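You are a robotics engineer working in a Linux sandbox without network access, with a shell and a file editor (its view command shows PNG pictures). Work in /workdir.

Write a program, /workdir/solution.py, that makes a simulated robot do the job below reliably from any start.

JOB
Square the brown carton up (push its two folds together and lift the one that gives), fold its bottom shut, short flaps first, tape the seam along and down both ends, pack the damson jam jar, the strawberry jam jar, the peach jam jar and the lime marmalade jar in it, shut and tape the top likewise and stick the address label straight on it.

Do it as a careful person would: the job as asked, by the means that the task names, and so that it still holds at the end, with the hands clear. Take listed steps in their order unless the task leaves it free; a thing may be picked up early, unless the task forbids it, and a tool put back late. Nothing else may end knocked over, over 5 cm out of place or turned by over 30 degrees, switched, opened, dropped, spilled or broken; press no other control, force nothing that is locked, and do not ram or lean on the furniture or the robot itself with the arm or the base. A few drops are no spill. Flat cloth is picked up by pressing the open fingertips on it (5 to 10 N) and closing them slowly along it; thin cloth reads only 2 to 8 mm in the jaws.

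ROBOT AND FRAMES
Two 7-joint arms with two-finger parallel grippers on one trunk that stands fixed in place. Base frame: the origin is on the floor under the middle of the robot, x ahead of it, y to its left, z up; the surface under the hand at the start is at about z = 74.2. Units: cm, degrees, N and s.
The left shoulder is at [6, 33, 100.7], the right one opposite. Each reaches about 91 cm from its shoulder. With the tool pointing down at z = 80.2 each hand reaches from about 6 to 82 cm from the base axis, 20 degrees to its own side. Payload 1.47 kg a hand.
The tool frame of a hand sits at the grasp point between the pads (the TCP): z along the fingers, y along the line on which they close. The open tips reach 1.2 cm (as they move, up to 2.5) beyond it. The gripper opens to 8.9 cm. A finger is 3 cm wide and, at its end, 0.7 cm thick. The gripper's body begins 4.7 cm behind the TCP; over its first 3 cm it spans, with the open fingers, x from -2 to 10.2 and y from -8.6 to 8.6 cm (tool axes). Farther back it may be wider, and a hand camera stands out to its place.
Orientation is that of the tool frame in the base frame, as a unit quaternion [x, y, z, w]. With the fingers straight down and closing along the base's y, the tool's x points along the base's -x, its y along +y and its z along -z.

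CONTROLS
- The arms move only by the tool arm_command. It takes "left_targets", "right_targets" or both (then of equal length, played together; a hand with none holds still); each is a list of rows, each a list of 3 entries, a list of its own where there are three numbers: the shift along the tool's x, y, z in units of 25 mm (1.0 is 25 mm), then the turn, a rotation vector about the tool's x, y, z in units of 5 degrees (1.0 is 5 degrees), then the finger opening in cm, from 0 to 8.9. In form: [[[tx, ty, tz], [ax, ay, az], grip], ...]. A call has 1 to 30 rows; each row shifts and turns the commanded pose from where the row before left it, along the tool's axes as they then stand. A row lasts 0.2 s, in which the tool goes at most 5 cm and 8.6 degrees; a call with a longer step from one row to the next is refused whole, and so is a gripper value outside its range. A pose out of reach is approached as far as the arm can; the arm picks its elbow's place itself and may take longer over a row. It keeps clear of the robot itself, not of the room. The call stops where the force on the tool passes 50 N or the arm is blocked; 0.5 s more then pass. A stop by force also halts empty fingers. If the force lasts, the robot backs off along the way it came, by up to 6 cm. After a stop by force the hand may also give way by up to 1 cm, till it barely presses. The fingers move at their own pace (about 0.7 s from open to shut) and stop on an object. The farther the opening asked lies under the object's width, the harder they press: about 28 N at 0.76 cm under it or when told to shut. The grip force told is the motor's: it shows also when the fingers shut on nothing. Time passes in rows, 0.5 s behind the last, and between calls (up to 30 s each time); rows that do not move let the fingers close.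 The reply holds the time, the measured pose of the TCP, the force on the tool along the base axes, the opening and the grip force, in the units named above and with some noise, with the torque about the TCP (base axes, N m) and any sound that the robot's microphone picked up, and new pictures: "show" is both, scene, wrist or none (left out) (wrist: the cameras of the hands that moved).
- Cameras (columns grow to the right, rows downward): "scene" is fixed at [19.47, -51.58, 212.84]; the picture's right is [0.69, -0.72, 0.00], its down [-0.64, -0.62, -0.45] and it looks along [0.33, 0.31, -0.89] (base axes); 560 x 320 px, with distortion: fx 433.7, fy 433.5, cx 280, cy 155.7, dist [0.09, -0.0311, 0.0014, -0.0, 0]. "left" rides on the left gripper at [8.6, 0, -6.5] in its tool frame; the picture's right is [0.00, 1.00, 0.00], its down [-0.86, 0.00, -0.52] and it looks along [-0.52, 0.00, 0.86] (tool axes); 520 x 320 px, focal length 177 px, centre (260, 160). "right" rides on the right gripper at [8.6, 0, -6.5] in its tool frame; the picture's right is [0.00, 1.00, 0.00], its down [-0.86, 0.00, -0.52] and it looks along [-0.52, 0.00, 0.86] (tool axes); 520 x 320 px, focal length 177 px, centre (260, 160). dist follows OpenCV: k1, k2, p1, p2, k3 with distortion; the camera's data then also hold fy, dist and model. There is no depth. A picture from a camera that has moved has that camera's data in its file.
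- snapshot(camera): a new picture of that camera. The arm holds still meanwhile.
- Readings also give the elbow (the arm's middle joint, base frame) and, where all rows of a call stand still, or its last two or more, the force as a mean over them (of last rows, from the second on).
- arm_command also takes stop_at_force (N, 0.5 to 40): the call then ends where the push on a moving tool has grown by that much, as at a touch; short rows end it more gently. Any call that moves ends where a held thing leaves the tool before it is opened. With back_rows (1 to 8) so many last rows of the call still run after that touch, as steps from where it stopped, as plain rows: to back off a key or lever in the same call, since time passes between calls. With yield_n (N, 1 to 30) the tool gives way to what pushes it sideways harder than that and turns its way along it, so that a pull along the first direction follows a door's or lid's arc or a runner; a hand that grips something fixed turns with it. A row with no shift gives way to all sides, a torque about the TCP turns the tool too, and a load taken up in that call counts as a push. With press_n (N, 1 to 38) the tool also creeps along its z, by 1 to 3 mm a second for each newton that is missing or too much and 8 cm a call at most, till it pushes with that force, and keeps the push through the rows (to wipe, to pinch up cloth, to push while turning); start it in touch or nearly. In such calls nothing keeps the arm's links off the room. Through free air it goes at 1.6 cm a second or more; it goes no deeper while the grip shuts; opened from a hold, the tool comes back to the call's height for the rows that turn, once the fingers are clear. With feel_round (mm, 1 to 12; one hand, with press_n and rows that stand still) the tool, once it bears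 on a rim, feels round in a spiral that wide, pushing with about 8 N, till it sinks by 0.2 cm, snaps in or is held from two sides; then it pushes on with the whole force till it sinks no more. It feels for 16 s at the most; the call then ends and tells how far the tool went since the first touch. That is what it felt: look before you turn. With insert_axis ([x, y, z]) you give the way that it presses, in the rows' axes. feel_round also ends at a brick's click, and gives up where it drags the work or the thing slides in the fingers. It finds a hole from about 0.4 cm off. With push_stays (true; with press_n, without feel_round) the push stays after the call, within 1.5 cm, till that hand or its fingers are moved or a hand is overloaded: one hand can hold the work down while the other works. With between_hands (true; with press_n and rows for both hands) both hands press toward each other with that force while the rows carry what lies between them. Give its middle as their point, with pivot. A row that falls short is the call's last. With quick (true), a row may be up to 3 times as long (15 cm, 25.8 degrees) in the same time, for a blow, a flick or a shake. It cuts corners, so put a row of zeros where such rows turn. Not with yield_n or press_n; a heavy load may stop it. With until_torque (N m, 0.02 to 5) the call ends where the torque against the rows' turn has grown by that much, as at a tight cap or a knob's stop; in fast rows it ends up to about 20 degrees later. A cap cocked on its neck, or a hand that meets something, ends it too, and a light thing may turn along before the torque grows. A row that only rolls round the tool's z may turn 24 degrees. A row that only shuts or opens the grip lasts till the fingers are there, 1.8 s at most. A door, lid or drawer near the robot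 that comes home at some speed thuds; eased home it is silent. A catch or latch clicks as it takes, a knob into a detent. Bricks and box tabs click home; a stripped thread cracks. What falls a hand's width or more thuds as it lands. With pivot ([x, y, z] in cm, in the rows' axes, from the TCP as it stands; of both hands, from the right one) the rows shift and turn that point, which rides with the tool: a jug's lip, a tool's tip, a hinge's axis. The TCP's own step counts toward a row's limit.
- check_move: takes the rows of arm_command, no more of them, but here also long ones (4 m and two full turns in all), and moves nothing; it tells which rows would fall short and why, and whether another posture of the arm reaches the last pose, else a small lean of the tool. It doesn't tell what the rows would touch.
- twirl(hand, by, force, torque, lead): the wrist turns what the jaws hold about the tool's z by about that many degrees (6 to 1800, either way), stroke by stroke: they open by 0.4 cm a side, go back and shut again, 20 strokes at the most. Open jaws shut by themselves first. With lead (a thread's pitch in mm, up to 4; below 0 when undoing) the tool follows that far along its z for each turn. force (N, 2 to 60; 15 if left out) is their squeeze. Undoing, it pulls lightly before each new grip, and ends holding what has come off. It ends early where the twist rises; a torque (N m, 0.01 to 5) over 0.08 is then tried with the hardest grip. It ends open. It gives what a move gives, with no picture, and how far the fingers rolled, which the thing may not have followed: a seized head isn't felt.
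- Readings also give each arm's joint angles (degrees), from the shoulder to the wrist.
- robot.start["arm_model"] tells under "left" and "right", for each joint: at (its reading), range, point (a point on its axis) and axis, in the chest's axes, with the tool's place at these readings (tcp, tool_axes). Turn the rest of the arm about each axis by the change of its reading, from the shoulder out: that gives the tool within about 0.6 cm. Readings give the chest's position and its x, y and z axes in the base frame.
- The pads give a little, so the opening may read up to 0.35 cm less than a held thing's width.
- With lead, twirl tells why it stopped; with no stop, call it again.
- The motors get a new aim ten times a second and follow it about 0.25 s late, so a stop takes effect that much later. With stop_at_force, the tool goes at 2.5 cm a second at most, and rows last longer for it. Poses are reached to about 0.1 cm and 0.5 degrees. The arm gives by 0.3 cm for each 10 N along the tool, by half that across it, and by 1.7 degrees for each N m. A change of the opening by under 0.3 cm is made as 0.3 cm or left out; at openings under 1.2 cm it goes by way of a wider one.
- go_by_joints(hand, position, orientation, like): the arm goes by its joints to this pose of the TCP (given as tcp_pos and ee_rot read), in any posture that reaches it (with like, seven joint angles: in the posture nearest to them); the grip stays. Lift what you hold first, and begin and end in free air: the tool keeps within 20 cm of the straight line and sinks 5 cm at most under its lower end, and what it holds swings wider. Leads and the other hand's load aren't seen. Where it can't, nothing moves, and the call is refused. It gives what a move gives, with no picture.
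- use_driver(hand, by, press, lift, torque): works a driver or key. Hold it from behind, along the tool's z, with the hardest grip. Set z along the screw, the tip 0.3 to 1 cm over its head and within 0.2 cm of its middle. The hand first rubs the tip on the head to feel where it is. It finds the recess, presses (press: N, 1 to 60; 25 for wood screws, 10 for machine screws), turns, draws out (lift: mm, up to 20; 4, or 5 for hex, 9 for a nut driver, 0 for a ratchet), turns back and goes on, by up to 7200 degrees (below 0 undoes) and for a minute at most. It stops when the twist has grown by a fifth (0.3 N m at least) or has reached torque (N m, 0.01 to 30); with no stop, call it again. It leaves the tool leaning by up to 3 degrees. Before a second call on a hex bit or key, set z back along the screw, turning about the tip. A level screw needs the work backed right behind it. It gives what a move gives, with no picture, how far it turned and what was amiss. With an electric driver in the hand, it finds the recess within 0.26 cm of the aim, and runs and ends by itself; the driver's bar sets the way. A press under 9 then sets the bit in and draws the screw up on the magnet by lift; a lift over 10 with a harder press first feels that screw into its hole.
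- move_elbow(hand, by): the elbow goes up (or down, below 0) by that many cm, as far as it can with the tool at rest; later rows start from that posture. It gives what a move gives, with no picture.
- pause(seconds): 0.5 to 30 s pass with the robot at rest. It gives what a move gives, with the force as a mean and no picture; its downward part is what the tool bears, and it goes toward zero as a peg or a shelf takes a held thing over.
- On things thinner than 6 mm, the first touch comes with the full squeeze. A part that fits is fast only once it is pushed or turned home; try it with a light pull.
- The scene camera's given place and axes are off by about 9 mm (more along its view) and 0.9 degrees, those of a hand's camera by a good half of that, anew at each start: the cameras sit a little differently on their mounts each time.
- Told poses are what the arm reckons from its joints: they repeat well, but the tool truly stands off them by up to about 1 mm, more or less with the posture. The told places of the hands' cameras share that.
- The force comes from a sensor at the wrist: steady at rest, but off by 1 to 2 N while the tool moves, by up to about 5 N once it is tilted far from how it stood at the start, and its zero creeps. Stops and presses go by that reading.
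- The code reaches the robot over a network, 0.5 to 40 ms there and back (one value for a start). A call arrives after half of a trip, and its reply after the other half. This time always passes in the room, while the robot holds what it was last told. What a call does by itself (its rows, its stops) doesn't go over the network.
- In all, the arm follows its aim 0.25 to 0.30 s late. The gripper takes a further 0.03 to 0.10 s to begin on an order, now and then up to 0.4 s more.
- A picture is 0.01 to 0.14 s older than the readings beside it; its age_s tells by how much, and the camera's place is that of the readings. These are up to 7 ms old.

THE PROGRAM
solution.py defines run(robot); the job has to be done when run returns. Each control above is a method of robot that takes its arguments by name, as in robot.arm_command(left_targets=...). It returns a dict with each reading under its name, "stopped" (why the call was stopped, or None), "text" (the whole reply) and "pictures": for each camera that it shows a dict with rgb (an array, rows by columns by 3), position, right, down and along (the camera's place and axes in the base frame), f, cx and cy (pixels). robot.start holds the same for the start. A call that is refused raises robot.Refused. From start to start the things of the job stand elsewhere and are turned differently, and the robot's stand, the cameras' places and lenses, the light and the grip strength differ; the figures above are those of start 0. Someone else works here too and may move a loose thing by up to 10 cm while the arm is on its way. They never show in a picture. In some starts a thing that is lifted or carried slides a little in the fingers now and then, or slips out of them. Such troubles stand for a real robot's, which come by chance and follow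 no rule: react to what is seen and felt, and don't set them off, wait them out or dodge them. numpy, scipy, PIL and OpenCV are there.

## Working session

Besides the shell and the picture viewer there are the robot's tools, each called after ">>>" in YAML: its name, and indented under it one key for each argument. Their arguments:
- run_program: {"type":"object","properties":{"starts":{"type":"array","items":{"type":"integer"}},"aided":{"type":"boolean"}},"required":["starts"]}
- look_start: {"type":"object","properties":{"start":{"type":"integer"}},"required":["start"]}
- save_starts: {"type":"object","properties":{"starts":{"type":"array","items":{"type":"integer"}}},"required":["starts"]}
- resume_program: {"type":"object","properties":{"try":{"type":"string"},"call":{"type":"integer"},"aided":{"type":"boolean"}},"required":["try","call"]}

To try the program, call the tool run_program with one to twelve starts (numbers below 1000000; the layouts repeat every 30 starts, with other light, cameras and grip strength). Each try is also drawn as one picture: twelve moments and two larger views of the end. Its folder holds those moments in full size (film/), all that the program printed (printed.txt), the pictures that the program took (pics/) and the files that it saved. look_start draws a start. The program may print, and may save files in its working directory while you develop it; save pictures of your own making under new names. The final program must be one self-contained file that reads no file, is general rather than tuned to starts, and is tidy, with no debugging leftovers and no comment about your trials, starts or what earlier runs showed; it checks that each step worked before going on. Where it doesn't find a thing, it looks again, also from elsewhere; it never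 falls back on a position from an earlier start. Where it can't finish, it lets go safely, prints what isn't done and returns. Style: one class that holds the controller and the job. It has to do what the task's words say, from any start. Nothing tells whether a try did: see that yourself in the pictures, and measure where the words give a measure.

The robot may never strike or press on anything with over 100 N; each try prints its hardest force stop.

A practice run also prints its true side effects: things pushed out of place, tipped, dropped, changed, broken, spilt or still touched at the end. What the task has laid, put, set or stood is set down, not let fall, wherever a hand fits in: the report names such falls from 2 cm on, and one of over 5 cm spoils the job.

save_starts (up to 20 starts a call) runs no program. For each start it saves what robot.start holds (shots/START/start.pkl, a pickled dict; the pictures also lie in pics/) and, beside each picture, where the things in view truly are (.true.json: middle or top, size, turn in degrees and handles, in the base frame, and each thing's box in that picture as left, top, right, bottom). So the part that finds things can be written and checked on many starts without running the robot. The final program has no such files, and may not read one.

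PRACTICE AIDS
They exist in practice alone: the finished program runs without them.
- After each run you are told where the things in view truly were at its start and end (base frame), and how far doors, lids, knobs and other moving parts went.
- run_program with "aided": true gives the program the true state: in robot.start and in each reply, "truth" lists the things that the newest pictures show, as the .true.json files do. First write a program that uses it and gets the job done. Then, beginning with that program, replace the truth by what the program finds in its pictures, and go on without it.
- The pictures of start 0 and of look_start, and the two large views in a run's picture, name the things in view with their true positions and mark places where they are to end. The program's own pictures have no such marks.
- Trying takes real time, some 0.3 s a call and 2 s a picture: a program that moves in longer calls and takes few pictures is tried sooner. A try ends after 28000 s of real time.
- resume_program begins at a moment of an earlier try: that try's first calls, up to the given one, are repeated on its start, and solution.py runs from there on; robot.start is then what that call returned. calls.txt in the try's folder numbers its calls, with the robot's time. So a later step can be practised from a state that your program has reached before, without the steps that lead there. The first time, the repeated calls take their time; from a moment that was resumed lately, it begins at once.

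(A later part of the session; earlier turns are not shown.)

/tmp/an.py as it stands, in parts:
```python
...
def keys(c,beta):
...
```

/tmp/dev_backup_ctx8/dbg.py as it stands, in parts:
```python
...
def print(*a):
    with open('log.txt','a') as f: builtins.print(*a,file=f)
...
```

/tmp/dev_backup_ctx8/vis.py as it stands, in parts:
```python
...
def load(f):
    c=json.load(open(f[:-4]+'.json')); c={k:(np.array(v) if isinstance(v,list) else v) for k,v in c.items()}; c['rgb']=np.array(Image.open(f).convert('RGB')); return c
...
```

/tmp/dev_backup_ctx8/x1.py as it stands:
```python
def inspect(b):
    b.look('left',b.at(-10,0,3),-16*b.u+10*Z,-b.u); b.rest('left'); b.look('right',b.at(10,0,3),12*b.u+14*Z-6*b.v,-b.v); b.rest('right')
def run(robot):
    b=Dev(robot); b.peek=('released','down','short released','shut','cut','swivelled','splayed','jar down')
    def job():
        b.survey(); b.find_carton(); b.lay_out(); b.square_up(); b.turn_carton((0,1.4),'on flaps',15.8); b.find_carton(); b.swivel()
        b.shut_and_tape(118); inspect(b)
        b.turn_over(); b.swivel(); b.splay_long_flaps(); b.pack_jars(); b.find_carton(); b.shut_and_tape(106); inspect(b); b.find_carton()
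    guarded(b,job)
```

```bash
cd /workdir; cat dev/p1_motion.py dev/p2_vision.py
```

```text
class Trouble(Exception):
    """A step did not work."""


class Refusal(Trouble):
    """The robot refused a call."""


class Slipped(Trouble):
    """What a hand carried has left it."""


class CartonPacker:
    def __init__(self, robot):
        self.robot = robot
        self.reading = dict(robot.start)
        self.aim = {hand: (*self.pose(hand), 0.0 if self.reading[hand + '_finger_force'] > 10
                           else min(8.9, self.opening(hand))) for hand in HANDS}
        self.camera_error = self.white = None
        self.held = self.taken_at = self.mat = self.label = None
        self.gun = self.gun_home = self.gun_lean = self.gun_axes = self.roller = None
        self.middle, self.u, self.v, self.skew, self.leans = np.zeros(3), -Y, X, 0, np.zeros((2, 3))
        self.stance, self.possible_stances = 'flat', set()
        self.label_in_hand = self.label_laid = False
        self.jars, self.lifted, self.packed, self.tried_grasps, self.sounds = {}, set(), {}, [], ''

    # ---------------------------------------------------------------- readings and motion

    def call(self, control, **arguments):
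        try:
            reply = getattr(self.robot, control)(**arguments)
        except self.robot.Refused as refusal:
            raise Refusal(f'the robot refused a move ({refusal})') from None
        self.reading.update(reply)
        self.sounds += reply.get('heard') or ''
        return reply

    def pose(self, hand):
        return (np.array(self.reading[hand + '_tcp_pos'], float),
                Rotation.from_quat(self.reading[hand + '_ee_rot']).as_matrix())

    def opening(self, hand):
        return self.reading[hand + '_gripper_width']

    def force(self, hand):
        return np.array(self.reading[hand + '_contact_force'], float)

    def tips(self, hand):
        position, axes = self.pose(hand)
        return position + finger_reach(min(8.9, self.opening(hand))) * axes[:, 2]

    def path(self, ways, step, turn, rows, on):
        """The poses, row by row, that take each hand through its waypoints."""
        paths = {hand: [self.aim[hand] if on else (*self.pose(hand), self.aim[hand][2])] for hand in ways}
        for index in range(max(map(len, ways.values()))):
            legs, count = {}, rows
            for hand, way in ways.items():
                start, given = paths[hand][-1], (*way[min(index, len(way) - 1)], None, None)
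                end = [old if new is None else new for old, new in zip(start, given)]
                (swing0, twist0), (swing1, twist1) = (swing_and_twist(hand, pose[1]) for pose in (start, end))
                degrees = np.degrees(np.linalg.norm(swing1 - swing0)) + abs(twist1 - twist0)
                if degrees < 40:
                    degrees = 1.05 * np.linalg.norm(turn_vector(start[1].T @ end[1]))
                count = max(count, int(np.ceil(max(np.linalg.norm(end[0] - start[0]) / step, degrees / turn))))
                legs[hand] = np.r_[start[0], swing0, twist0], np.r_[end[0], swing1, twist1], end[2]
            for hand, (first, last, opening) in legs.items():
                for row in np.linspace(first, last, count + 1)[1:]:
                    paths[hand].append((row[:3], cv2.Rodrigues(row[3:6])[0] @ DOWN @ turned(Z, row[6]), opening))
        return paths

    @staticmethod
    def rows_of(path):
        return [[(axes.T @ (end - start) / 2.5).tolist(), (turn_vector(axes.T @ end_axes) / 5).tolist(), float(opening)]
                for (start, axes, _), (end, end_axes, opening) in zip(path, path[1:])]

    def move(self, left=None, right=None, step=4.5, turn=8.4, rows=1, hold=0, on=False, must=True, **options):
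        """Take the hands through poses; a part left out or None stays. Tells whether they got there untouched.

        The way starts from the measured pose, or with `on` from the last aim, which keeps a push as it is.
        Without `must`, it is no trouble if a hand stops short.
        """
        ways = {hand: way if isinstance(way, list) else [way]
                for hand, way in zip(HANDS, (left, right)) if way is not None}
        paths = {hand: path + path[-1:] * hold for hand, path in self.path(ways, step, turn, rows, on).items()}
        while min(map(len, paths.values())) > 1:
            parts = {hand: path[:31] for hand, path in paths.items()}
            reply = self.call('arm_command', **{hand + '_targets': self.rows_of(part) for hand, part in parts.items()},
                              **options)
            stop, short = reply['stopped'] or '', 'out of reach' in reply['text']
            self.aim.update({hand: part[-1] for hand, part in parts.items()})
            for hand in HANDS if stop else parts if short or 'press_n' in options else ():
                self.aim[hand] = (*self.pose(hand), self.aim[hand][2])
            self.check_hold()
            if 'left the tool' in stop:
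                row = int(re.search(r'row (\d+)', stop).group(1))
                paths = self.path({hand: path[row:] for hand, path in paths.items()}, step, turn, 1, False)
            elif stop or short:
                self.need(not (must and short), 'a hand could not reach its place')
                self.need(not must or 'stop_at_force' in options, 'a hand met something in its way')
                return False
            else:
                paths = {hand: path[30:] for hand, path in paths.items()}
        return True

    def shift(self, hand, by, **options):
        start = self.aim[hand] if options.get('on') else self.pose(hand)
        return self.move(**{hand: (start[0] + by,)}, **options)

    def grip(self, hand, opening):
        self.move(**{hand: (None, None, opening)}, on=True)
        return self.opening(hand)

    def bear(self, hand, push, free, travel=2.0):
        """Feel ahead till the hand pushes with a force and nothing sideways, by the reading `free` of no touch."""
        start, size = self.aim[hand][0], np.linalg.norm(push)
        for _ in range(14):
            felt, fingers = free - self.force(hand), self.aim[hand][1][:, 2]
            missing = push - felt
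            if np.linalg.norm(missing) < max(1.0, 0.15 * size):
                return True
            if np.linalg.norm(self.pose(hand)[0] - start) > travel:
                break
            step = 0.06 * missing - 0.035 * fingers * (fingers @ missing)
            if felt @ push < size:
                step = 0.4 * push / size
            self.shift(hand, step / max(1, np.linalg.norm(step) / 0.7), step=0.5, hold=1, on=True, must=False)
        return felt @ push > 0.6 * size ** 2

    @staticmethod
    def raised(hand, pose, height):
        """A pose brought to a height, and drawn toward the shoulder as far as the arm's length asks."""
        pose = (np.r_[pose[0][:2], height], *pose[1:])
        while reach_left_over(hand, pose) < 2.5:
            pose = moved(pose, unit((SHOULDER[hand] - pose[0]) * [1, 1, 0]))
        return pose

    def rise(self, hand, height):
        if self.pose(hand)[0][2] < height - 1:
            self.move(**{hand: self.raised(hand, self.pose(hand), height)}, must=False)

    def tool_at(self, hand, angles):
        """Where the tool would be with the arm's joints at these angles."""
        model = self.robot.start['arm_model'][hand]
        position, axes = np.array(model['tcp']), np.transpose(model['tool_axes'])
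        for at, point, axis, angle in list(zip(model['at'], model['point'], model['axis'], angles))[::-1]:
            turn = turned(axis, angle - at)
            position, axes = point + turn @ (position - point), turn @ axes
        return position + self.reading['chest position'], axes

    def angles_after(self, hand, angles, poses):
        """The joint angles with which the arm ends a way, given that it always turns its joints as little as it can."""
        def miss(angles):
            position, axes = self.tool_at(hand, angles)
            return np.r_[pose[0] - position, turn_vector(pose[1] @ axes.T)]

        for pose in poses:
            for _ in range(2):
                slopes = approx_fprime(angles, miss, 0.01)
                angles = angles - slopes.T @ np.linalg.solve(slopes @ slopes.T + 1e-5 * np.eye(6), miss(angles))
        return angles

    def bend_toward(self, hand, like):
        """Lead the tool along the way that it would go if the joints turned evenly to some angles, but not low.

        The wrist's bend changes last: to pass through straight while the forearm rolls would end in another posture.
        """
        for joints in (np.arange(7) != 5, np.arange(7) == 5):
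            for parts in (3, 2, 1):
                now = np.array(self.reading[hand + '_joint angles'])
                way = [self.tool_at(hand, now + joints * (like - now) * f / parts) for f in (1 / 3, 2 / 3, 1)]
                way = [(np.r_[position[:2], max(position[2], 105)], axes) for position, axes in way]
                self.move(**{hand: way}, must=False)

    def go_by_joints(self, hand, pose, like):
        reply = self.call('go_by_joints', hand=hand, position=pose[0].tolist(), like=list(like),
                          orientation=Rotation.from_matrix(pose[1]).as_quat().tolist())
        self.aim[hand] = (*self.pose(hand), self.aim[hand][2])
        self.check_hold()
        self.need(not reply['stopped'], 'a hand met something in its way')

    def go(self, hand, pose, like):
        """Take a hand through free air to a pose, in the arm's posture that is nearest to some joint angles."""
        self.rise(hand, 107)
        for higher in (0, 1, 2):
            with contextlib.suppress(Refusal):
                return self.go_by_joints(hand, moved(pose, higher * Z), like)
        self.bend_toward(hand, like)
        self.move(**{hand: pose[:2]})

    def carries(self, hand):
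        return self.held[1] if self.held and self.held[0] == hand else None

    def check_hold(self):
        """Notice when the fingers have shut on nothing, although they should carry a thing."""
        if self.held and self.opening(self.held[0]) < 1:
            name, self.held = self.held[1], None
            raise Slipped(f'the {name} slipped out of the fingers')

    def rest(self, hand):
        self.go(hand, (REST[hand], DOWN), ELBOW_UP)

    def need(self, condition, trouble):
        if not condition:
            raise Trouble(trouble)

    def mark(self, tag, *values):
        pass


    # ---------------------------------------------------------------- seeing

    def view(self, hand, picture=None):
        """A hand camera's picture with its true place, and with the pixels that no hand or arm hides."""
        picture = picture or self.call('snapshot', camera=hand)['pictures'][hand]
        rgb = cv2.GaussianBlur(picture['rgb'].astype(np.float32) / 255, (0, 0), 0.7)
        view = corrected({'hand': hand, 'rgb': rgb, 'hsv': balanced(rgb, self.white[hand]), 'f': picture['f'],
                          'place': np.array(picture['position']), 'centre': np.array([picture['cx'], picture['cy']]),
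                          'axes': np.column_stack([picture[axis] for axis in ('right', 'down', 'along')])},
                         self.camera_error[hand])
        other = HANDS[hand == 'left']
        position, axes = self.pose(other)
        forearm = np.vstack([block(joint, 6) for joint in (position - WRIST_LENGTH * axes[:, 2],
                                                           np.array(self.reading[other + '_elbow']))])
        hidden = (placed(hand_shape(min(8.9, self.opening(hand)))[:4], *self.pose(hand))
                  + placed(hand_shape(min(8.9, self.opening(other))), position, axes) + [forearm])
        if self.carries(hand) in JARS:
            hidden += placed([drum(1.5 * Z, 3.2, 4)], *self.pose(hand))
        return {**view, 'clear': drawn(view, hidden) == 0}

    @staticmethod
    def camera_at(hand, target, offset, down=-X):
        """The pose of an open hand whose camera sees a target past the fingers, from as near an offset as it can."""
        place = target + offset
        while True:
            axes = tool_axes(target - place, down) @ turned(Y, 15 + CAMERA_TILT) @ turned(Z, 180)
            pose = place - axes @ CAMERA_PLACE, axes, 8.9
            spare = reach_left_over(hand, pose)
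            if 2.5 < spare < 42:
                return pose
            place = place + unit(SHOULDER[hand] + 10 * Z - place) * (1 if spare < 20 else -1)

    def look(self, hand, target, offset, down=-X):
        self.move(**{hand: self.camera_at(hand, target, offset, down)[:2 if self.carries(hand) else 3]})
        return self.view(hand)

    def look_from_left_end(self, target, offset):
        pose = self.camera_at('left', target, offset, -self.u)
        self.go('left', self.raised('left', pose, max(pose[0][2], 98)), LEFT_POSTURE['looking'])
        view = self.look('left', target, offset, -self.u)
        self.rest('left')
        return view

    def survey(self):
        """Look over the table from several places: find the mat and the jars, and calibrate the hands' cameras."""
        self.camera_error = {hand: np.zeros(6) for hand in HANDS}
        self.white = {hand: whitening(self.robot.start['pictures'][hand]['rgb'] / 255, True) for hand in HANDS}
        views = [self.view(hand, self.robot.start['pictures'][hand]) for hand in HANDS]
        for hand in HANDS:
            self.rest(hand)
        for target in ([62, -22, MAT_TOP], [55, -40, MAT_TOP], [55, 0, MAT_TOP]):
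            views.append(self.look('right', np.array(target), [-3, 0, 48]))
            self.mat = self.fit_mat(views[-1])
            if self.mat is not None:
                break
        self.need(self.mat is not None, 'the packing mat is not to be seen')
        overview, targets = len(views) - 1, {'left': self.mat + 33 * Y, 'right': self.mat - 17 * Y}
        for offset, twist in (((-5, 4, 29), 60), ((-24, 5, 27), -5), ((-7, 0, 40), -10)):
            for hand, target in targets.items():
                self.go(hand, self.camera_at(hand, target, np.multiply(offset, [1, SIDE[hand], 1]),
                                             -heading(SIDE[hand] * twist)), ELBOW_UP)
            views += [self.view(hand) for hand in HANDS]
        views = self.calibrated(views)
        self.mat = self.fit_mat(views[overview])
        self.mark('mat', self.mat)
        self.set_carton(self.mat, -Y, 'flat')
        self.gun = self.fit_gun(views[-1])
        for view in views[-4::2]:
            self.label = self.fit_label(view, LABEL_HEIGHT) or self.label
            self.note_jars(view)
        for hand in HANDS:
            self.rest(hand)

    def calibrated(self, views):
        """Set the cameras' errors and tints from the first views, and give these views as they truly are."""
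        self.camera_error = mount_errors(views)
        self.mark('calibrated', *self.camera_error.values())
        for hand in HANDS:
            own = [view for view in views if view['hand'] == hand]
            self.white[hand] = whitening(np.array([view['rgb'] for view in own]),
                                         np.array([self.bare_table(view) for view in own]))
        return [{**corrected(view, self.camera_error[view['hand']]),
                 'hsv': balanced(view['rgb'], self.white[view['hand']])} for view in views]

    def bare_table(self, view):
        """The pixels that show the grey table beside the mat."""
        table, mat = (drawn(view, [block(self.mat, half)]) > 0 for half in ([16, 50, 0], MAT_HALF_SIZE + 2))
        return table & ~mat & view['clear'] & colourless(view)

    @staticmethod
    def fit_mat(view):
        """The middle of the green mat; or None."""
        green = [on_level(view, patch, MAT_TOP) for patch in patches(coloured(view, 'mat'), 300)]
        if not green or len(green[0]) < 1000:
            return None
        points = np.vstack([part for part in green if np.linalg.norm(part.mean(0) - green[0].mean(0)) < 45])
        covered = grown(coloured(view, 'card') | coloured(view, 'red'), 2)
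        values, _ = fit([(coloured(view, 'mat'), view['clear'] & ~covered)],
                        lambda values: [drawn(view, [block(np.r_[values, MAT_TOP], MAT_HALF_SIZE)])],
                        np.percentile(points[:, :2], [0.5, 99.5], axis=0).mean(0), [5, 5])
        return np.r_[values, MAT_TOP]

    def on_table(self, point):
        return abs(point[0] - self.mat[0]) < 19 and -45 < point[1] - self.mat[1] < 56

    def near_mat(self, point):
        return abs(point[0] - self.mat[0]) < 18 and abs(point[1] - self.mat[1]) < 28

    def card_in(self, view):
        """The pixels that show card, and those that tell whether they do."""
        card = grown(~grown(~coloured(view, 'card'), 1), 1)
        card = ~grown(~grown(card, 3), 3)
        counts = view['clear'] & (card | ~binary_fill_holes(card))
        if self.gun:
            counts = counts & (drawn(view, placed([drum(GUN_ROLL, 6, 3)], self.gun[0], turned(Z, self.gun[1]))) == 0)
        return card, counts

    def free_end(self, stance):
        """Whether it is the bottom (0) or the top (1) whose flaps can be handled."""
        return int(stance == 'upright' or (stance == 'lying' and self.leans[0].min() > 70))

    def fit_carton(self, views, stance, any_flaps):
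        """How well the carton, standing so, fits some pictures, and its middle, direction, skew and flaps' leans."""
        def outline(values):
            leans = self.leans.copy()
            leans[self.free_end(stance)] = np.clip(values[4:], -110, 90)
            shape = placed(carton_shape(stance, values[3], leans), np.r_[values[:2], height], turned(Z, values[2]))
            return [drawn(view, shape) for view in views]

        height, targets = MAT_TOP + MIDDLE_HEIGHT[stance], [self.card_in(view) for view in views]
        may_skew = stance in ('flat', 'on flaps') and self.leans[0].min() < 30
        places = [np.r_[self.middle[:2], bearing(self.u)]]
        for patch in patches(np.all(targets[0], axis=0), 1500)[:3]:
            points = on_level(views[0], patch, height + (0 if stance == 'flat' else LID))
            place, size, angle = cv2.minAreaRect(points[:, :2].astype(np.float32))
            turn = (angle + 90 * (size[1] > size[0]) - bearing(self.u) + 90) % 180 - 90
            if self.near_mat(place):
                places += [np.r_[place, bearing(self.u) + more] for more in (turn, 0)]
        flaps = self.leans[self.free_end(stance)]
        guesses = [flaps] + [[flaps[0], 0, 0], [flaps[0], 45, 45]] * any_flaps
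        spread = np.r_[9, 9, 30, 10 if may_skew else 0.3, [0.1 + 40 * any_flaps] * 3]
        best = 0, stance, None
        for place in places:
            for guess in guesses:
                values, agreement = fit(targets, outline, np.r_[place, 0, guess], spread)
                self.mark('carton fit', stance, values, agreement)
                if agreement > best[0] and self.near_mat(values):
                    best = agreement, stance, values
            if best[0] > GOOD_FIT:
                break
        return best

    def find_carton(self, beside_left=False, any_flaps=False):
        """Look where the carton is, in which of the stances that it may have, and on request how its flaps lean.

        From above alone, leaning flaps look like a shift of the carton; so they are looked at from its end too.
        """
        for aside in (0, 0, 8 * Z - 6 * X, 8 * Z - 10 * Y):
            offset = {'flat': -2 * X + 32 * Z, 'lying': -17 * X + 27 * Z, 'on flaps': -3 * X + 35 * Z,
                      'upright': -1 * X + 41 * Z}[self.stance]
            offset, down = (8 * self.u - 4 * self.v + 28 * Z, -self.v) if beside_left else (offset, -X)
            views = [self.look('right', self.middle, offset + aside, down)]
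            if any_flaps:
                views.append(self.look_from_left_end(self.middle + 3 * Z, 20 * Z - 28 * self.u + aside))
            fits = [self.fit_carton(views, stance, any_flaps) for stance in self.possible_stances]
            agreement, stance, values = max(fits, key=lambda one: one[0])
            if agreement > GOOD_FIT - 0.03 * any_flaps:
                before = self.middle
                self.set_carton(values, heading(values[2]), stance)
                if np.linalg.norm(self.middle - before) < 6:
                    self.skew, self.possible_stances = values[3], {stance}
                    if any_flaps:
                        self.free_flaps()[:] = 90 if min(values[5:]) > 70 else np.clip(values[4:], -110, 90)
                    return views[0]
        self.need(False, 'the carton is not to be seen as it should stand')

    def fit_gun(self, view):
        """The middle and the direction of the tape gun where it lies; or None."""
        def outline(values):
            return [drawn(view, placed(gun_shape(), np.r_[values[:2], GUN_HEIGHT], turned(Z, values[2])))]

        red = coloured(view, 'red')
        parts = [on_level(view, patch, GUN_HEIGHT + 2).mean(0) for patch in patches(red & view['clear'], 150)[:5]]
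        found = []
        for core, handle in itertools.permutations(parts, 2):
            if 8 < np.linalg.norm(core - handle) < 16 and self.on_table(core):
                yaw = bearing(core - handle) - 11
                guess = np.r_[(core - turned(Z, yaw) @ GUN_ROLL)[:2], yaw]
                found.append(fit([(red, view['clear'])], outline, guess, [3, 3, 20], (5, 2)))
        values, agreement = max(found, key=lambda one: one[1], default=(None, 0))
        self.mark('gun fit', values, agreement)
        return (np.r_[values[:2], GUN_HEIGHT], values[2]) if agreement > 0.7 else None

    def find_gun(self):
        place = self.gun[0] if self.gun else self.mat - 32 * Y
        for offset in ([-6, 0, 32], [-6, 0, 32], [-10, 0, 45], [-10, 15, 45], [-10, -15, 45]):
            found = self.fit_gun(self.look('right', place, offset))
            if found and np.linalg.norm(found[0] - place) < 6:
                self.gun = found
                return
            place = found[0] if found else place
        self.need(False, 'the tape gun is not to be seen')

    def find_gun_in_hand(self):
        """Look how the gun hangs between the fingers, and so where its roller is. Tells whether it is well held."""
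        view, (position, axes) = self.view('right'), self.pose('right')

        def in_hand(sag, along, deeper):
            turn = turned(Y, -sag) @ DOWN
            return turn @ ([along, 0, deeper] - GUN_GRIP), turn

        def outline(values):
            return [drawn(view, placed(placed(gun_shape()[:1], *in_hand(*values)), position, axes))]

        handle = drawn(view, placed(placed(gun_shape()[1:], *in_hand(GUN_SAG, 0, 0)), position, axes))
        counts = view['clear'] & ~grown(handle > 0, 8)
        hue = (view['hsv'][..., 0] + 180) % 360 - 180
        usual = np.clip(np.median(hue[outline([GUN_SAG + 3, 0, 0])[0] > 0]), 0, 18)
        core = coloured(view, 'red') | ((abs(hue - usual) < 9) & (view['hsv'][..., 1] > 0.45))
        values, agreement = fit([(core, counts)], outline, [GUN_SAG, 0, 0], [10, 2, 0.3])
        self.mark('gun in hand', values, agreement)
        place, turn = in_hand(*values)
        self.gun_axes, self.roller = turn @ DOWN, place + turn @ GUN_ROLLER
        return agreement > 0.8 and abs(values[0] - GUN_SAG) < 10 and abs(values[1]) < 2.5

    def fit_jar(self, view, name):
        """The middle of a jar that stands upright on the table, in full view but for the label's overhang; or None."""
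        def outline(values):
            """The lid has the jar's colour, and the glass under it may have."""
            lid = drum(np.r_[values, TABLE_TOP + JAR_HEIGHT - 0.5], LID_RADIUS, 0.5)
            jar = drum(np.r_[values, TABLE_TOP + JAR_HEIGHT / 2], LID_RADIUS, JAR_HEIGHT / 2)
            return [np.maximum(drawn(view, [lid]), drawn(view, [jar]) * (0.3 + 0.5 * seen))]

        seen, counts, found = coloured(view, name) & (view['hsv'][..., 2] > 0.25), view['clear'], []
        hidden = ~np.pad(counts[1:-1, 1:-1], 1)
        if self.label:
            label = block(self.label[0], LABEL_HALF_SIZE + 0.2, turned(Z, self.label[1]))
            counts = counts & (drawn(view, [label]) == 0)
        for patch in patches(seen & counts, 60)[:6]:
            guess = on_level(view, patch, TABLE_TOP + 0.8 * JAR_HEIGHT).mean(0)
            at_carton = all(abs([self.u, self.v] @ (guess - self.middle)) < [HALF_LENGTH + 2, HALF_WIDTH + 2])
            if self.on_table(guess) and not at_carton and not (self.gun and np.linalg.norm(guess - self.gun[0]) < 16):
                values, agreement = fit([(seen, counts)], outline, guess[:2], [2, 2], (5, 2))
                inside = outline(values)[0] > 0.5
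                if (inside & hidden).sum() < 0.01 * inside.sum():
                    found.append((agreement * grown(inside, 3)[tuple(np.int32(patch).T[::-1])].mean(), values))
        agreement, values = max(found, key=lambda one: one[0], default=(0, None))
        self.mark('fit ' + name, values, agreement)
        return np.r_[values, TABLE_TOP + JAR_HEIGHT / 2] if agreement > 0.7 else None

    def note_jars(self, view):
        for name in JARS:
            place = None if name in self.packed else self.fit_jar(view, name)
            if place is not None:
                self.jars[name] = place

    def jar_in_carton(self, view, name):
        """Where in the carton (s, t) a disc like a lid shows a jar's colour more vividly than all round it; or None."""
        grid = np.stack(np.meshgrid(np.arange(-55, 56), np.arange(-40, 41)), axis=-1) / 5
        pixels = np.float32(project(view, self.at(grid[..., :1], grid[..., 1:], JAR_HEIGHT - SHORT_HINGE)) - 0.5)
        chroma = np.float32(coloured(view, name) * view['clear'] * view['hsv'][..., 1] * view['hsv'][..., 2])
        radius = np.linalg.norm(grid[25:-25, 40:-40], axis=-1)
        disc, ring = (cv2.filter2D(cv2.remap(chroma, pixels, None, cv2.INTER_LINEAR), -1, area / area.sum())
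                      for area in (radius < LID_RADIUS - 0.3, (radius > LID_RADIUS + 0.3) & (radius < 3)))
        contrast = (disc - ring) / (disc + 0.1) * (abs(grid) < [HALF_LENGTH - 2, HALF_WIDTH - 2]).all(-1)
        self.mark('lid ' + name, grid.reshape(-1, 2)[contrast.argmax()], contrast.max())
        return grid.reshape(-1, 2)[contrast.argmax()] if contrast.max() > 0.55 else None

    def look_into_carton(self, any_flaps=False):
        """Find the open carton, and note where in it the jars are."""
        view = self.find_carton(any_flaps=any_flaps)
        for name in self.lifted - set(map(self.carries, HANDS)):
            place = self.jar_in_carton(view, name)
            if place is not None:
                self.packed[name] = place
                self.jars.pop(name, None)

    @staticmethod
    def stripes(view, height):
        """The middle and the crosswise direction of each red patch on a level that could be the label's stripe."""
        found = []
        for patch in patches(grown(coloured(view, 'red'), 2), 80)[:8]:
            points = on_level(view, patch, height)[:, :2]
            variances, directions = np.linalg.eigh(np.cov(points.T))
            width, length = np.sqrt(12 * np.abs(variances))
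            if 5 < length < 11 and width < 3.5:
                found.append(np.r_[points.mean(0), (bearing(directions[:, 0]) + 90) % 180 - 90])
        return found

    def fit_label(self, view, height):
        """The middle and the direction of the label, lying level; or None."""
        def outline(values, half=LABEL_HALF_SIZE):
            return [drawn(view, [block(np.r_[values[:2], height], half, turned(Z, values[2]))])]

        found, value = [], view['hsv'][..., 2]
        for guess in filter(self.on_table, self.stripes(view, height)):
            paper = colourless(view) & (value > 0.62 * np.percentile(value[outline(guess)[0] > 0], 80))
            printed = outline(guess, LABEL_HALF_SIZE - [1.2, 0.8, 0])[0] > 0
            found.append(fit([(paper | printed, view['clear'])], outline, guess, [1.5, 1.5, 6], (3, 1.5)))
        values, agreement = max(found, key=lambda one: one[1], default=(None, 0))
        self.mark('label fit', values, agreement)
        return (np.r_[values[:2], height], values[2]) if agreement > 0.7 else None

    def shows_tape(self, view, stations):
        """Whether the colour at these places (s, h) on the seam is deeper than beside it, and not dark as in a gap."""
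        def least(offset, s, h):
            spots = project(view, np.array([self.at(s, t, h) for t in (-offset, offset)]))
            return np.min([cv2.getRectSubPix(view['hsv'], (3, 3), spot).mean((0, 1)) for spot in spots], axis=0)

        seam, beside = (np.array([least(offset, *station) for station in stations]) for offset in (0.5, 5.2))
        self.mark('tape', (seam - beside)[:, 1], (seam / beside)[:, 2].min())
        return all(seam[:, 1] > beside[:, 1] + 0.08) and all(seam[:, 2] > 0.7 * beside[:, 2])
```

```bash
cd /workdir; cat dev/p5_jars.py dev/p7_run.py; cat dev/kv.py; cat dev/lidbench.py dev/jarbench.py
```

```text
    # ---------------------------------------------------------------- jars

    def jar_grasp(self, hand, name, place, tilts, overlap=0.8):
        """The roomiest pose in reach from which a hand grips a jar by its top: (merit, pose); or None.

        The outlines of the hand and of the things are generous, so they may overlap a little.
        """
        found, ahead = [], bearing(place - SHOULDER[hand])
        for tilt, turn in itertools.product(tilts, range(-90, 91, 15)):
            toward = heading(ahead + turn)
            pose = place + (JAR_GRIP_HEIGHT - JAR_HEIGHT / 2) * Z, leaning(-toward, tilt, toward), 7.2
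            if min(reach_left_over(hand, pose), reach_left_over(hand, moved(pose, 12 * Z))) > 2.5:
                room = self.room_for(pose, name)
                failed = sum(np.trace(pose[1].T @ axes) > 2.8 for axes in self.tried_grasps)
                if room > -overlap:
                    merit = min(room, 2.5) + 2 * min(room, 0.8) - abs(turn) / 100 - tilt / 60 - 1.5 * failed
                    found.append((merit, pose))
        return max(found, key=lambda one: one[0], default=None)

    def search_table(self, names):
        """Look over the table from one place after another, till these jars are found. Gives those that are not."""
        for hand, ahead, left, back in (('left', -6, 34, 8), ('left', 4, 40, 16), ('right', -6, 14, 8),
                                        ('left', -8, 26, 20), ('right', -4, -22, 8)):
            if set(names) - set(self.jars):
                self.note_jars(self.look(hand, self.mat + [ahead, left, 0], [-back, 0, 38]))
                self.rest(hand)
        return [name for name in names if name not in self.jars]

    def find_jars(self, names):
        for name in self.search_table(names):
            raise Trouble(f'the {name} is not to be seen standing on the table')

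    def sight_jar(self, hand, name):
        """Look where a jar is now, from where the hand is or else from nearby. Gives how far it has moved."""
        before = self.jars.pop(name)
        self.note_jars(self.view(hand))
        for offset in ([-15, 0, 26], [-8, 10, 33], [-8, -10, 33]):
            if name not in self.jars:
                self.rise(hand, 97)
                self.note_jars(self.look(hand, before, offset))
        self.need(name in self.jars, f'the {name} is not where it was')
        return self.jars[name] - before

    def under_label(self, place):
        """Whether a jar stands partly under the end of the label that overhangs its feeder."""
        if not self.label:
            return False
        return all(abs((place - self.label[0]) @ turned(Z, self.label[1]))[:2] < LABEL_HALF_SIZE[:2] + JAR_RADIUS)

    def take_jar(self, hand, name, tilts, overlap=0.8):
        """Grip a jar and lift it over the others; the left hand makes way. Tells whether the jar was within reach."""
        for _ in range(5):
            grasp = self.jar_grasp(hand, name, self.jars[name], tilts, overlap)
            if grasp is None:
                return False
            pose, fingers = grasp[1], grasp[1][1][:, 2]
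            self.tried_grasps.append(pose[1])
            if hand == 'right' and pose[0][1] + 30 > self.pose('left')[0][1]:
                self.shift('left', (pose[0][1] + 31 - self.pose('left')[0][1]) * Y)
            self.rise(hand, 99)
            self.move(**{hand: [self.raised(hand, moved(pose, -10 * fingers), 99), moved(pose, -10 * fingers)]})
            off = self.sight_jar(hand, name)
            if np.linalg.norm(off) < 1.5:
                break
            self.tried_grasps.pop()
        pose, place = moved(pose, off), self.jars.pop(name)
        self.move(**{hand: [moved(pose, -10 * fingers), moved(pose, -4.5 * fingers)]})
        self.need(self.move(**{hand: pose}, stop_at_force=6), f'the fingers came down on the {name}')
        self.tried_grasps = []
        self.need(3.5 < self.grip(hand, 0) < 5.5, f'the fingers missed the {name}')
        self.mark('jar gripped')
        self.held, self.taken_at = (hand, name), pose
        self.lifted.add(name)
        if self.under_label(place):
            self.shift(hand, 0.3 * Z - 3.5 * heading(self.label[1]), step=1)
        self.shift(hand, 9.5 * Z, step=3)
        return True

    def set_jar_down(self, hand, pose, way_in):
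        """Lower the jar along a direction till it stands, let it go, and draw the hand out the same way.

        A jar that has slid in the fingers lands early; a second touch tells that from a mere jolt.
        """
        for _ in range(2):
            landed = not self.move(**{hand: (pose[0] + 1.5 * way_in, pose[1])}, stop_at_force=4)
            early = self.pose(hand)[0][2] - pose[0][2]
            self.mark('jar down')
            if early < 1:
                break
        self.need(landed and early < 4, 'a jar did not get down to its place')
        self.held = None
        self.grip(hand, self.opening(hand) + 1.2)
        self.shift(hand, -9 * way_in, step=2)

    def hand_on(self, name, tilt):
        """Let the left hand stand its jar where the right one reaches it."""
        found, held_at = [], np.degrees(np.arccos(min(1, -self.aim['left'][1][2, 2])))
        for x, y in itertools.product(range(-12, 4, 3), range(13, 42, 3)):
            place = self.mat + [x, y, JAR_HEIGHT / 2]
            if all(np.linalg.norm(place - there) > 7.5 for there in self.jars.values()):
                put = self.jar_grasp('left', name, place, [held_at])
                take = put and self.jar_grasp('right', name, place, [tilt])
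                if take:
                    on_edge = abs(y - MAT_HALF_SIZE[1]) < 2.6
                    found.append((min(put[0], take[0]) + 0.02 * x - 2 * on_edge, put[1], place))
        self.need(found, f'there is no free place for the {name} that both hands reach')
        _, pose, place = max(found, key=lambda one: one[0])
        self.move(left=(pose[0] + 9.5 * Z, pose[1]), step=3.5, turn=6)
        self.shift('left', -5 * Z)
        self.set_jar_down('left', pose, -Z)
        self.jars[name] = place
        self.rest('left')

    def pack_jar(self, name):
        """Stand a jar at a free place in the carton. The hand leans inward so that its links pass the short flap."""
        def room(slot):
            return min([6] + [np.linalg.norm(slot[:2] - other) for other in self.packed.values()])

        if name in self.packed:
            return
        s, t, tilt = max(np.array(JAR_SLOTS), key=room)
        for overlap in (0.8, 2):
            if not self.held:
                self.find_jars([name])
                if not self.take_jar('right', name, [tilt], overlap):
                    self.rest('right')
                    self.take_jar('left', name, (0, 20, 35, 48), overlap)
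        if self.carries('left'):
            self.hand_on(name, tilt)
            self.take_jar('right', name, [tilt])
        self.jars.pop(name, None)
        self.need(self.held, f'the {name} is out of reach')
        lean = turned(self.v, -12 * np.sign(s))
        pose = self.at(s, t, JAR_GRIP_HEIGHT + 0.2 - SHORT_HINGE), lean @ leaning(-self.v, tilt, self.v)
        way_in = -lean @ Z
        lifted = self.raised('right', self.pose('right'), 99)
        self.move(right=[lifted, (pose[0] - 19 * way_in, pose[1])], step=3.5, turn=6)
        self.mark('over carton')
        self.set_jar_down('right', pose, way_in)
        self.shift('right', 10 * Z)
        self.rest('left')
        self.look_into_carton()
        if name not in self.packed:
            self.need(self.search_table([name]), f'the {name} still stands on the table')
            self.packed[name] = np.array([s, t])

    # ---------------------------------------------------------------- the job

    def square_carton(self):
        self.find_carton()
        if self.stance == 'flat':
            self.lay_out()
            self.square_up()

    def stand_on_flaps(self):
        if self.stance == 'lying':
            self.turn_carton((0, 1.4), 'on flaps', 15.8)
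            self.find_carton()
        self.need(self.stance == 'on flaps', 'the carton did not stay on its flaps')

    def shut_and_tape(self):
        """Fold the upper flaps, the short ones first, and tape their seam."""
        if self.free_flaps().min() > 70:
            if self.is_taped():
                return
            self.swivel_shut(*self.working_place())
        elif self.free_flaps()[1] < 15:
            self.swivel()
        if self.free_flaps()[0] < 30:
            self.fold_short_flaps(106 if self.packed else 118)
            self.find_carton(any_flaps=True)
            self.need(self.free_flaps()[0] > 30, 'the short flaps sprang back')
        if self.free_flaps()[1:].min() < 30:
            self.fold_long_flaps()
        free = self.hold_flaps_down()
        self.attempt(self.bring_gun, hands=['right'])
        self.need(self.bear('left', -18 * Z, free), 'the left hand lost the long flaps')
        self.tape_seam()
        self.attempt(self.put_gun_back, hands=['right'])
        self.need(self.is_taped(), 'the tape does not lie along the seam and down both ends')

    def look_without_gun(self):
        """Look how the carton and its flaps stand. By its outline alone, a taped lid might pass for upright flaps."""
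        was_shut = self.free_flaps().min() > 70
        self.put_gun_back()
        if self.shows_tape(self.find_carton(any_flaps=True), [(s, LID) for s in (-3, 0, 3)]) and was_shut:
            self.free_flaps()[:] = 90
            self.find_carton()

    def turn_over(self):
        if self.stance == 'on flaps':
            self.find_carton()
            self.swivel_shut(self.turning_place(), -Y)
            self.turn_carton((0, 0), 'lying', 15)
            self.find_carton()
        if self.stance == 'lying':
            self.turn_carton((-2.5, 1.5), 'upright', 14)
            self.find_carton()
        self.need(self.stance == 'upright', 'the carton did not turn over')

    def open_wide(self):
        if self.free_flaps()[1:].max() > -18:
            self.swivel()
            self.splay_long_flaps()
        self.look_into_carton(any_flaps=True)

    def withdraw(self, hands):
        """Take hands up and away; one that carries nothing opens and goes to its resting place."""
        for hand in hands:
            carries = self.carries(hand) or (hand == 'left' and self.label_in_hand)
            if not carries and self.aim[hand][2] == 0 and 0.2 < self.opening(hand) < 6:
                self.grip(hand, self.opening(hand) + 2)
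            self.rise(hand, 102)
            if not carries:
                self.grip(hand, 8.9)
                self.rest(hand)

    def attempt(self, step, look_again=None, hands=HANDS, tries=5):
        """Do a step; after trouble, draw back, look how things stand and try again."""
        for done in range(tries):
            try:
                if done:
                    self.withdraw(hands)
                    if look_again:
                        look_again()
                return step()
            except Trouble as trouble:
                self.mark('TROUBLE ' + str(trouble))
                if done == tries - 1:
                    raise

    def steps(self):
        """The steps of the job: what each is called, how it is done, and how to look things over before another try."""
        return [('looking the table over', self.survey, None), ('finding the jars', lambda: self.find_jars(JARS), None),
                ('squaring the carton up', self.square_carton, None),
                ('standing it bottom up', self.stand_on_flaps, self.find_carton),
                ('shutting and taping its bottom', self.shut_and_tape, self.look_without_gun),
                ('turning it over', self.turn_over, self.find_carton),
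                ('opening it wide', self.open_wide, functools.partial(self.find_carton, any_flaps=True)),
                *((f'packing the {name}', functools.partial(self.pack_jar, name), self.look_into_carton)
                  for name in JARS),
                ('shutting and taping its top', self.shut_and_tape, self.look_without_gun),
                ('sticking the label on', self.stick_label, self.find_carton)]

    def put_down(self):
        """Put back whatever the hands still carry."""
        if self.carries('right') == 'tape gun':
            self.put_gun_down()
        elif self.held:
            hand = self.held[0]
            self.rise(hand, 99)
            self.move(**{hand: [self.raised(hand, self.taken_at[:2], 99), moved(self.taken_at[:2], 4.5 * Z)]})
            self.set_jar_down(hand, self.taken_at, -Z)
        if self.label_in_hand:
            self.rise('left', 99)
            self.move(left=[self.on_feeder(*place) for place in ((4, 14, 0), (0, 0.7, 0), (0, 0.7, 3), (5, 1, 3))])
            self.label_in_hand = False

    def do_job(self):
        steps = self.steps()
        try:
            while steps:
                self.attempt(*steps[0][1:])
                self.mark('DONE ' + steps[0][0])
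                steps.pop(0)
        except Trouble as trouble:
            print(f'Stopped because {trouble}. Not done: {", ".join(step[0] for step in steps)}.')
        for step in (self.put_down, lambda: self.withdraw(['left']), lambda: self.withdraw(['right'])):
            try:
                self.attempt(step, tries=2)
            except Trouble as trouble:
                print(f'The hands may not be clear, because {trouble}.')
# offline helpers for saved views
import glob,pickle,sys
exec(''.join(open(f).read() for f in sorted(glob.glob('/workdir/dev/p[0-9]_*.py'))))
from PIL import Image
np.set_printoptions(precision=2,suppress=True,linewidth=200)
import os,re
NEW_WHITE=True
WHITES=pickle.load(open('/workdir/dev/whites.pkl','rb')) if os.path.exists('/workdir/dev/whites.pkl') else {}
LEVELS=pickle.load(open('/workdir/dev/levels.pkl','rb'))
def kload(f):
    d=pickle.load(open(f,'rb'))
    if NEW_WHITE and not (d['white']==1).all(): d['white']=WHITES.get((int(re.search(r'start(\d+)',f).group(1)),d['hand']),d['white'])
    st=int(re.search(r'start(\d+)',f).group(1))
    if int(re.search(r'runs/(\d+)_',f).group(1))<=95 and (st,d['hand']) in LEVELS: d['white']=np.float32(d['white']/d['white'].mean()*max(1,float(os.environ.get('G',0.8))/LEVELS[st,d['hand']][2]))
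    v=d['view']; v['rgb']=v['rgb'].astype(np.float32)/255; v['hsv']=cv2.cvtColor(v['rgb']*d['white'],cv2.COLOR_RGB2HSV) if os.environ.get('OLD') else balanced(v['rgb'],d['white']); return v,d
def overlay(v,shapes=(),mask=None):
    im=(v['rgb']*255).astype(np.uint8).copy()
    if mask is not None: im[mask]=(0.5*im[mask]+np.array([127,0,127])).astype(np.uint8)
    for sh in shapes:
        m=(drawn(v,sh)>0.5).astype(np.uint8); cs,_=cv2.findContours(m,cv2.RETR_LIST,cv2.CHAIN_APPROX_NONE); cv2.drawContours(im,cs,-1,(0,0,255),1)
    return im
def sheet(ims,cols,out='/workdir/v/a.png',scale=1):
    h=max(i.shape[0] for i in ims); w=max(i.shape[1] for i in ims); rows=-(-len(ims)//cols); S=np.zeros((rows*h,cols*w,3),np.uint8)
    for k,i in enumerate(ims): S[k//cols*h:k//cols*h+i.shape[0],k%cols*w:k%cols*w+i.shape[1]]=i
    if scale!=1: S=cv2.resize(S,None,fx=scale,fy=scale,interpolation=cv2.INTER_AREA if scale<1 else cv2.INTER_LINEAR)
    Image.fromarray(S).save(out)
class Off(CartonPacker):
    def __init__(s,d=None):
        if d: s.mat=d['mat']; s.middle,s.u,s.stance,s.leans=d['box']; s.v=np.cross(Z,s.u); s.jars={}; s.packed=[]; s.gun=d.get('gun')
    def mark(s,tag,*v): print('  ',tag,*[np.round(x,2) if x is not None and not isinstance(x,str) else x for x in v])
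exec(open('/workdir/dev/cardbench.py').read().split("if __name__")[0])
class Rec(Off):
    def mark(s,tag,*a): s.last=a
rows={n:[] for n in JARS}
for f,a,stance,v in cases(sys.argv[1]):
    if stance!='upright' or a<0.88: continue
    view,d=kload(f)
    if d['box'][3][1,0]>20 or d['box'][3][1,1]>-10: continue
    o=Rec(d); o.possible_stances=set(); o.set_carton(v,heading(v[2]),stance)
    for n in JARS:
        T=d['truth'].get(n); inside=None
        if T is not None:
            st=np.array([o.u,o.v])@(T['centre']-o.middle); inside=st if (abs(st)<[10,7]).all() and T['centre'][2]<79 else False
        o.jar_in_carton(view,n); p,c=o.last
        rows[n].append((c,inside,p,f[14:-10]))
for n,R in rows.items():
    pos=sorted([(round(float(c),2),round(float(np.linalg.norm(p-i)),1),f) for c,i,p,f in R if i is not None and i is not False]); neg=sorted([(round(float(c),2),f) for c,i,p,f in R if i is False])[::-1]; unk=sorted([(round(float(c),2),f) for c,i,p,f in R if i is None])
    print(n,len(pos),len(neg),len(unk),'\n  weakest',pos[:3],'worst err',sorted(pos,key=lambda x:-x[1])[:2],'\n  strongest false',neg[:3],'\n  unknown in the middle',[u for u in unk if 0.2<u[0]<0.55][:6])
exec(open('/workdir/dev/kv.py').read())
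import os
class Q(Off):
    def mark(s,tag,*v): s.last=v
def cases(pattern):
    for run in sorted(glob.glob('/workdir/runs/'+pattern)):
        if not os.path.exists(run+"/states.pkl") or not os.path.exists(run+"/log.txt"): continue
        S={}
        with open(run+'/states.pkl','rb') as f:
            while True:
                try: n,s=pickle.load(f); S[n]=s
                except Exception: break
        lines=open(run+'/log.txt').read().split('\n'); ns={int(l.split()[0]) for l in lines if ' fit ' in l and 'jar' in l}
        for k in sorted(glob.glob(run+'/k*.pkl')):
            n=int(os.path.basename(k)[1:4])
            if n>20 and n in ns and n in S: yield k,S[n]
def setup(k,s):
    v,d=kload(k); o=Q(); o.__dict__.update(s); o.reading={}; return o,v,d
if __name__=='__main__':
    res=[]; W=len(sys.argv)>2
    for k,s in cases(sys.argv[1]):
        o,v,d=setup(k,s)
        for name in JARS:
            if name in o.packed: continue
            p=o.fit_jar(v,name); t=d['truth'].get(name); t=np.array(t['centre']) if t else None
            px=project(v,t) if t is not None else None
            inside=t is not None and 170<px[0]<350 and 60<px[1]<215
            res.append((k[14:],name,p,t,inside,o.last[1]))
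    pickle.dump(res,open('/tmp/jarres.pkl','wb'))
    err=np.array([np.linalg.norm((p-t)[:2]) for _,_,p,t,_,_ in res if p is not None and t is not None])
    print(len(res),'fits',len(err),'err pct',np.percentile(err,[50,90,97,100]))
    for k,name,p,t,inside,a in res:
        if p is None and inside: print('miss ',k,name[:5],t,'%.2f'%a)
        if p is not None and (t is None or np.linalg.norm((p-t)[:2])>0.9): print('WRONG',k,name[:5],p,t,'%.2f'%a)
```

```bash
cd /workdir; ls shots | wc -l; ls shots/1061 shots/1061/* | head; python3 - <<'E'
import pickle,json,glob
d=pickle.load(open('/workdir/shots/1061/start.pkl','rb'))
print(d.keys()); print({k:(v.shape if hasattr(v,'shape') else v) for k,v in d['pictures']['left'].items()})
print(open(glob.glob('/workdir/shots/1061/pics/*left*.true.json')[0]).read()[:1500])
E
cat dev/x1.py; cat dev/b.sh; cat dev/t.sh
```

```text
290
shots/1061/start.pkl

shots/1061:
pics
start.pkl

shots/1061/pics:
000_left.json
000_left.png
000_left.true.json
dict_keys(['stopped', 'text', 'clock', 'left_tcp_pos', 'left_ee_rot', 'left_contact_force', 'left_torque', 'left_gripper_width', 'left_finger_force', 'left_joint angles', 'left_elbow', 'right_tcp_pos', 'right_ee_rot', 'right_contact_force', 'right_torque', 'right_gripper_width', 'right_finger_force', 'right_joint angles', 'right_elbow', 'chest position', 'chest axes', 'pictures', 'arm_model'])
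{'position': (3,), 'right': (3,), 'down': (3,), 'along': (3,), 'f': 177.4, 'cx': 260.0, 'cy': 160.0, 'age_s': 0.017, 'rgb': (320, 520, 3)}
{"time_s": 0.0, "things": [{"name": "brown carton", "centre": [69.3, -24.0, 74.4], "size": [20.0, 9.1, 0.4], "yaw": -77.0, "tilt": 0, "foot_top_z": [74.2, 74.5], "box": [96, 173, 167, 200]}, {"name": "damson jam jar", "centre": [58.6, -0.4, 77.1], "size": [5.0, 5.0, 6.2], "yaw": 26.0, "tilt": 0, "foot_top_z": [74.0, 80.2], "box": [189, 151, 217, 182]}, {"name": "brown carton inside", "top": [65.5, -24.9, 81.5], "size": [18.8, 12.8], "yaw": -77.0}, {"name": "strawberry jam jar", "centre": [60.3, 17.1, 77.1], "size": [5.0, 5.0, 6.2], "yaw": 13.0, "tilt": 0, "foot_top_z": [74.0, 80.2], "box": [269, 157, 291, 188]}, {"name": "peach jam jar", "centre": [71.0, 18.0, 77.1], "size": [5.0, 5.0, 6.2], "yaw": -95.0, "tilt": 0, "foot_top_z": [74.0, 80.2], "box": [271, 191, 291, 220]}, {"name": "lime marmalade jar", "centre": [58.6, 8.1, 77.1], "size": [5.0, 5.0, 6.2], "yaw": 110.0, "tilt": 0, "foot_top_z": [74.0, 80.2], "box": [229, 151, 252, 182]}, {"name": "address label", "centre": [71.2, 2.6, 81.5], "size": [9.2, 11.4, 0.0], "yaw": -87.0, "tilt": 0, "foot_top_z": [81.4, 81.6], "box": [194, 202, 240, 235]}, {"name": "brown carton left bottom flap", "centre": [61.1, -22.8, 75.0], "handles": [[59.0, -25.6, 75.1]], "moves": "turns", "axis": [0.23, -0.97, 0.03], "pivot": [64.6, -22.0, 75.0], "now": 0.0, "shut_open": [90.0, 0.0], "box": [77, 151, 147, 186]}, {"name": "brown carton front bottom flap", "centre": [61.4, -25.9, 74.4], "handles": [[58.0, -23.3, 74.4]], "moves": "turns", "axis":
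def run(robot):
    b=Dev(robot); b.peek=('released','down','short released','shut','cut','swivelled','splayed','jar down','laid','let go')
    b.do_job(); b.state()
#!/bin/bash
cd /workdir; cat dev/p[0-9]_*.py dev/truth.py "$@" > solution.py; python3 -m py_compile solution.py
#!/bin/bash
# troubles and milestones of the last n runs
cd /workdir; date; for R in $(ls -d runs/* | tail -${1:-1}); do echo "== $R $(grep -c DONE $R/log.txt) steps; $(tail -1 $R/calls.txt | cut -d' ' -f1-3)"; grep -E "TROUBLE|!!|label on lid" $R/log.txt | grep -v "row 1'\]" | sed -E 's/ L\[.*//; s/; the commanded pose is now the measured one//; s/out of reach, approached as far as the arm can//' | awk '{k=$0; gsub(/[-0-9.]+/,"",k); if (k!=p) print; else n++; p=k} END{if(n)print "  (+" n " alike)"}' | cut -c1-${2:-200} | head -${3:-12}; tail -1 $R/printed.txt | cut -c1-100; done
```

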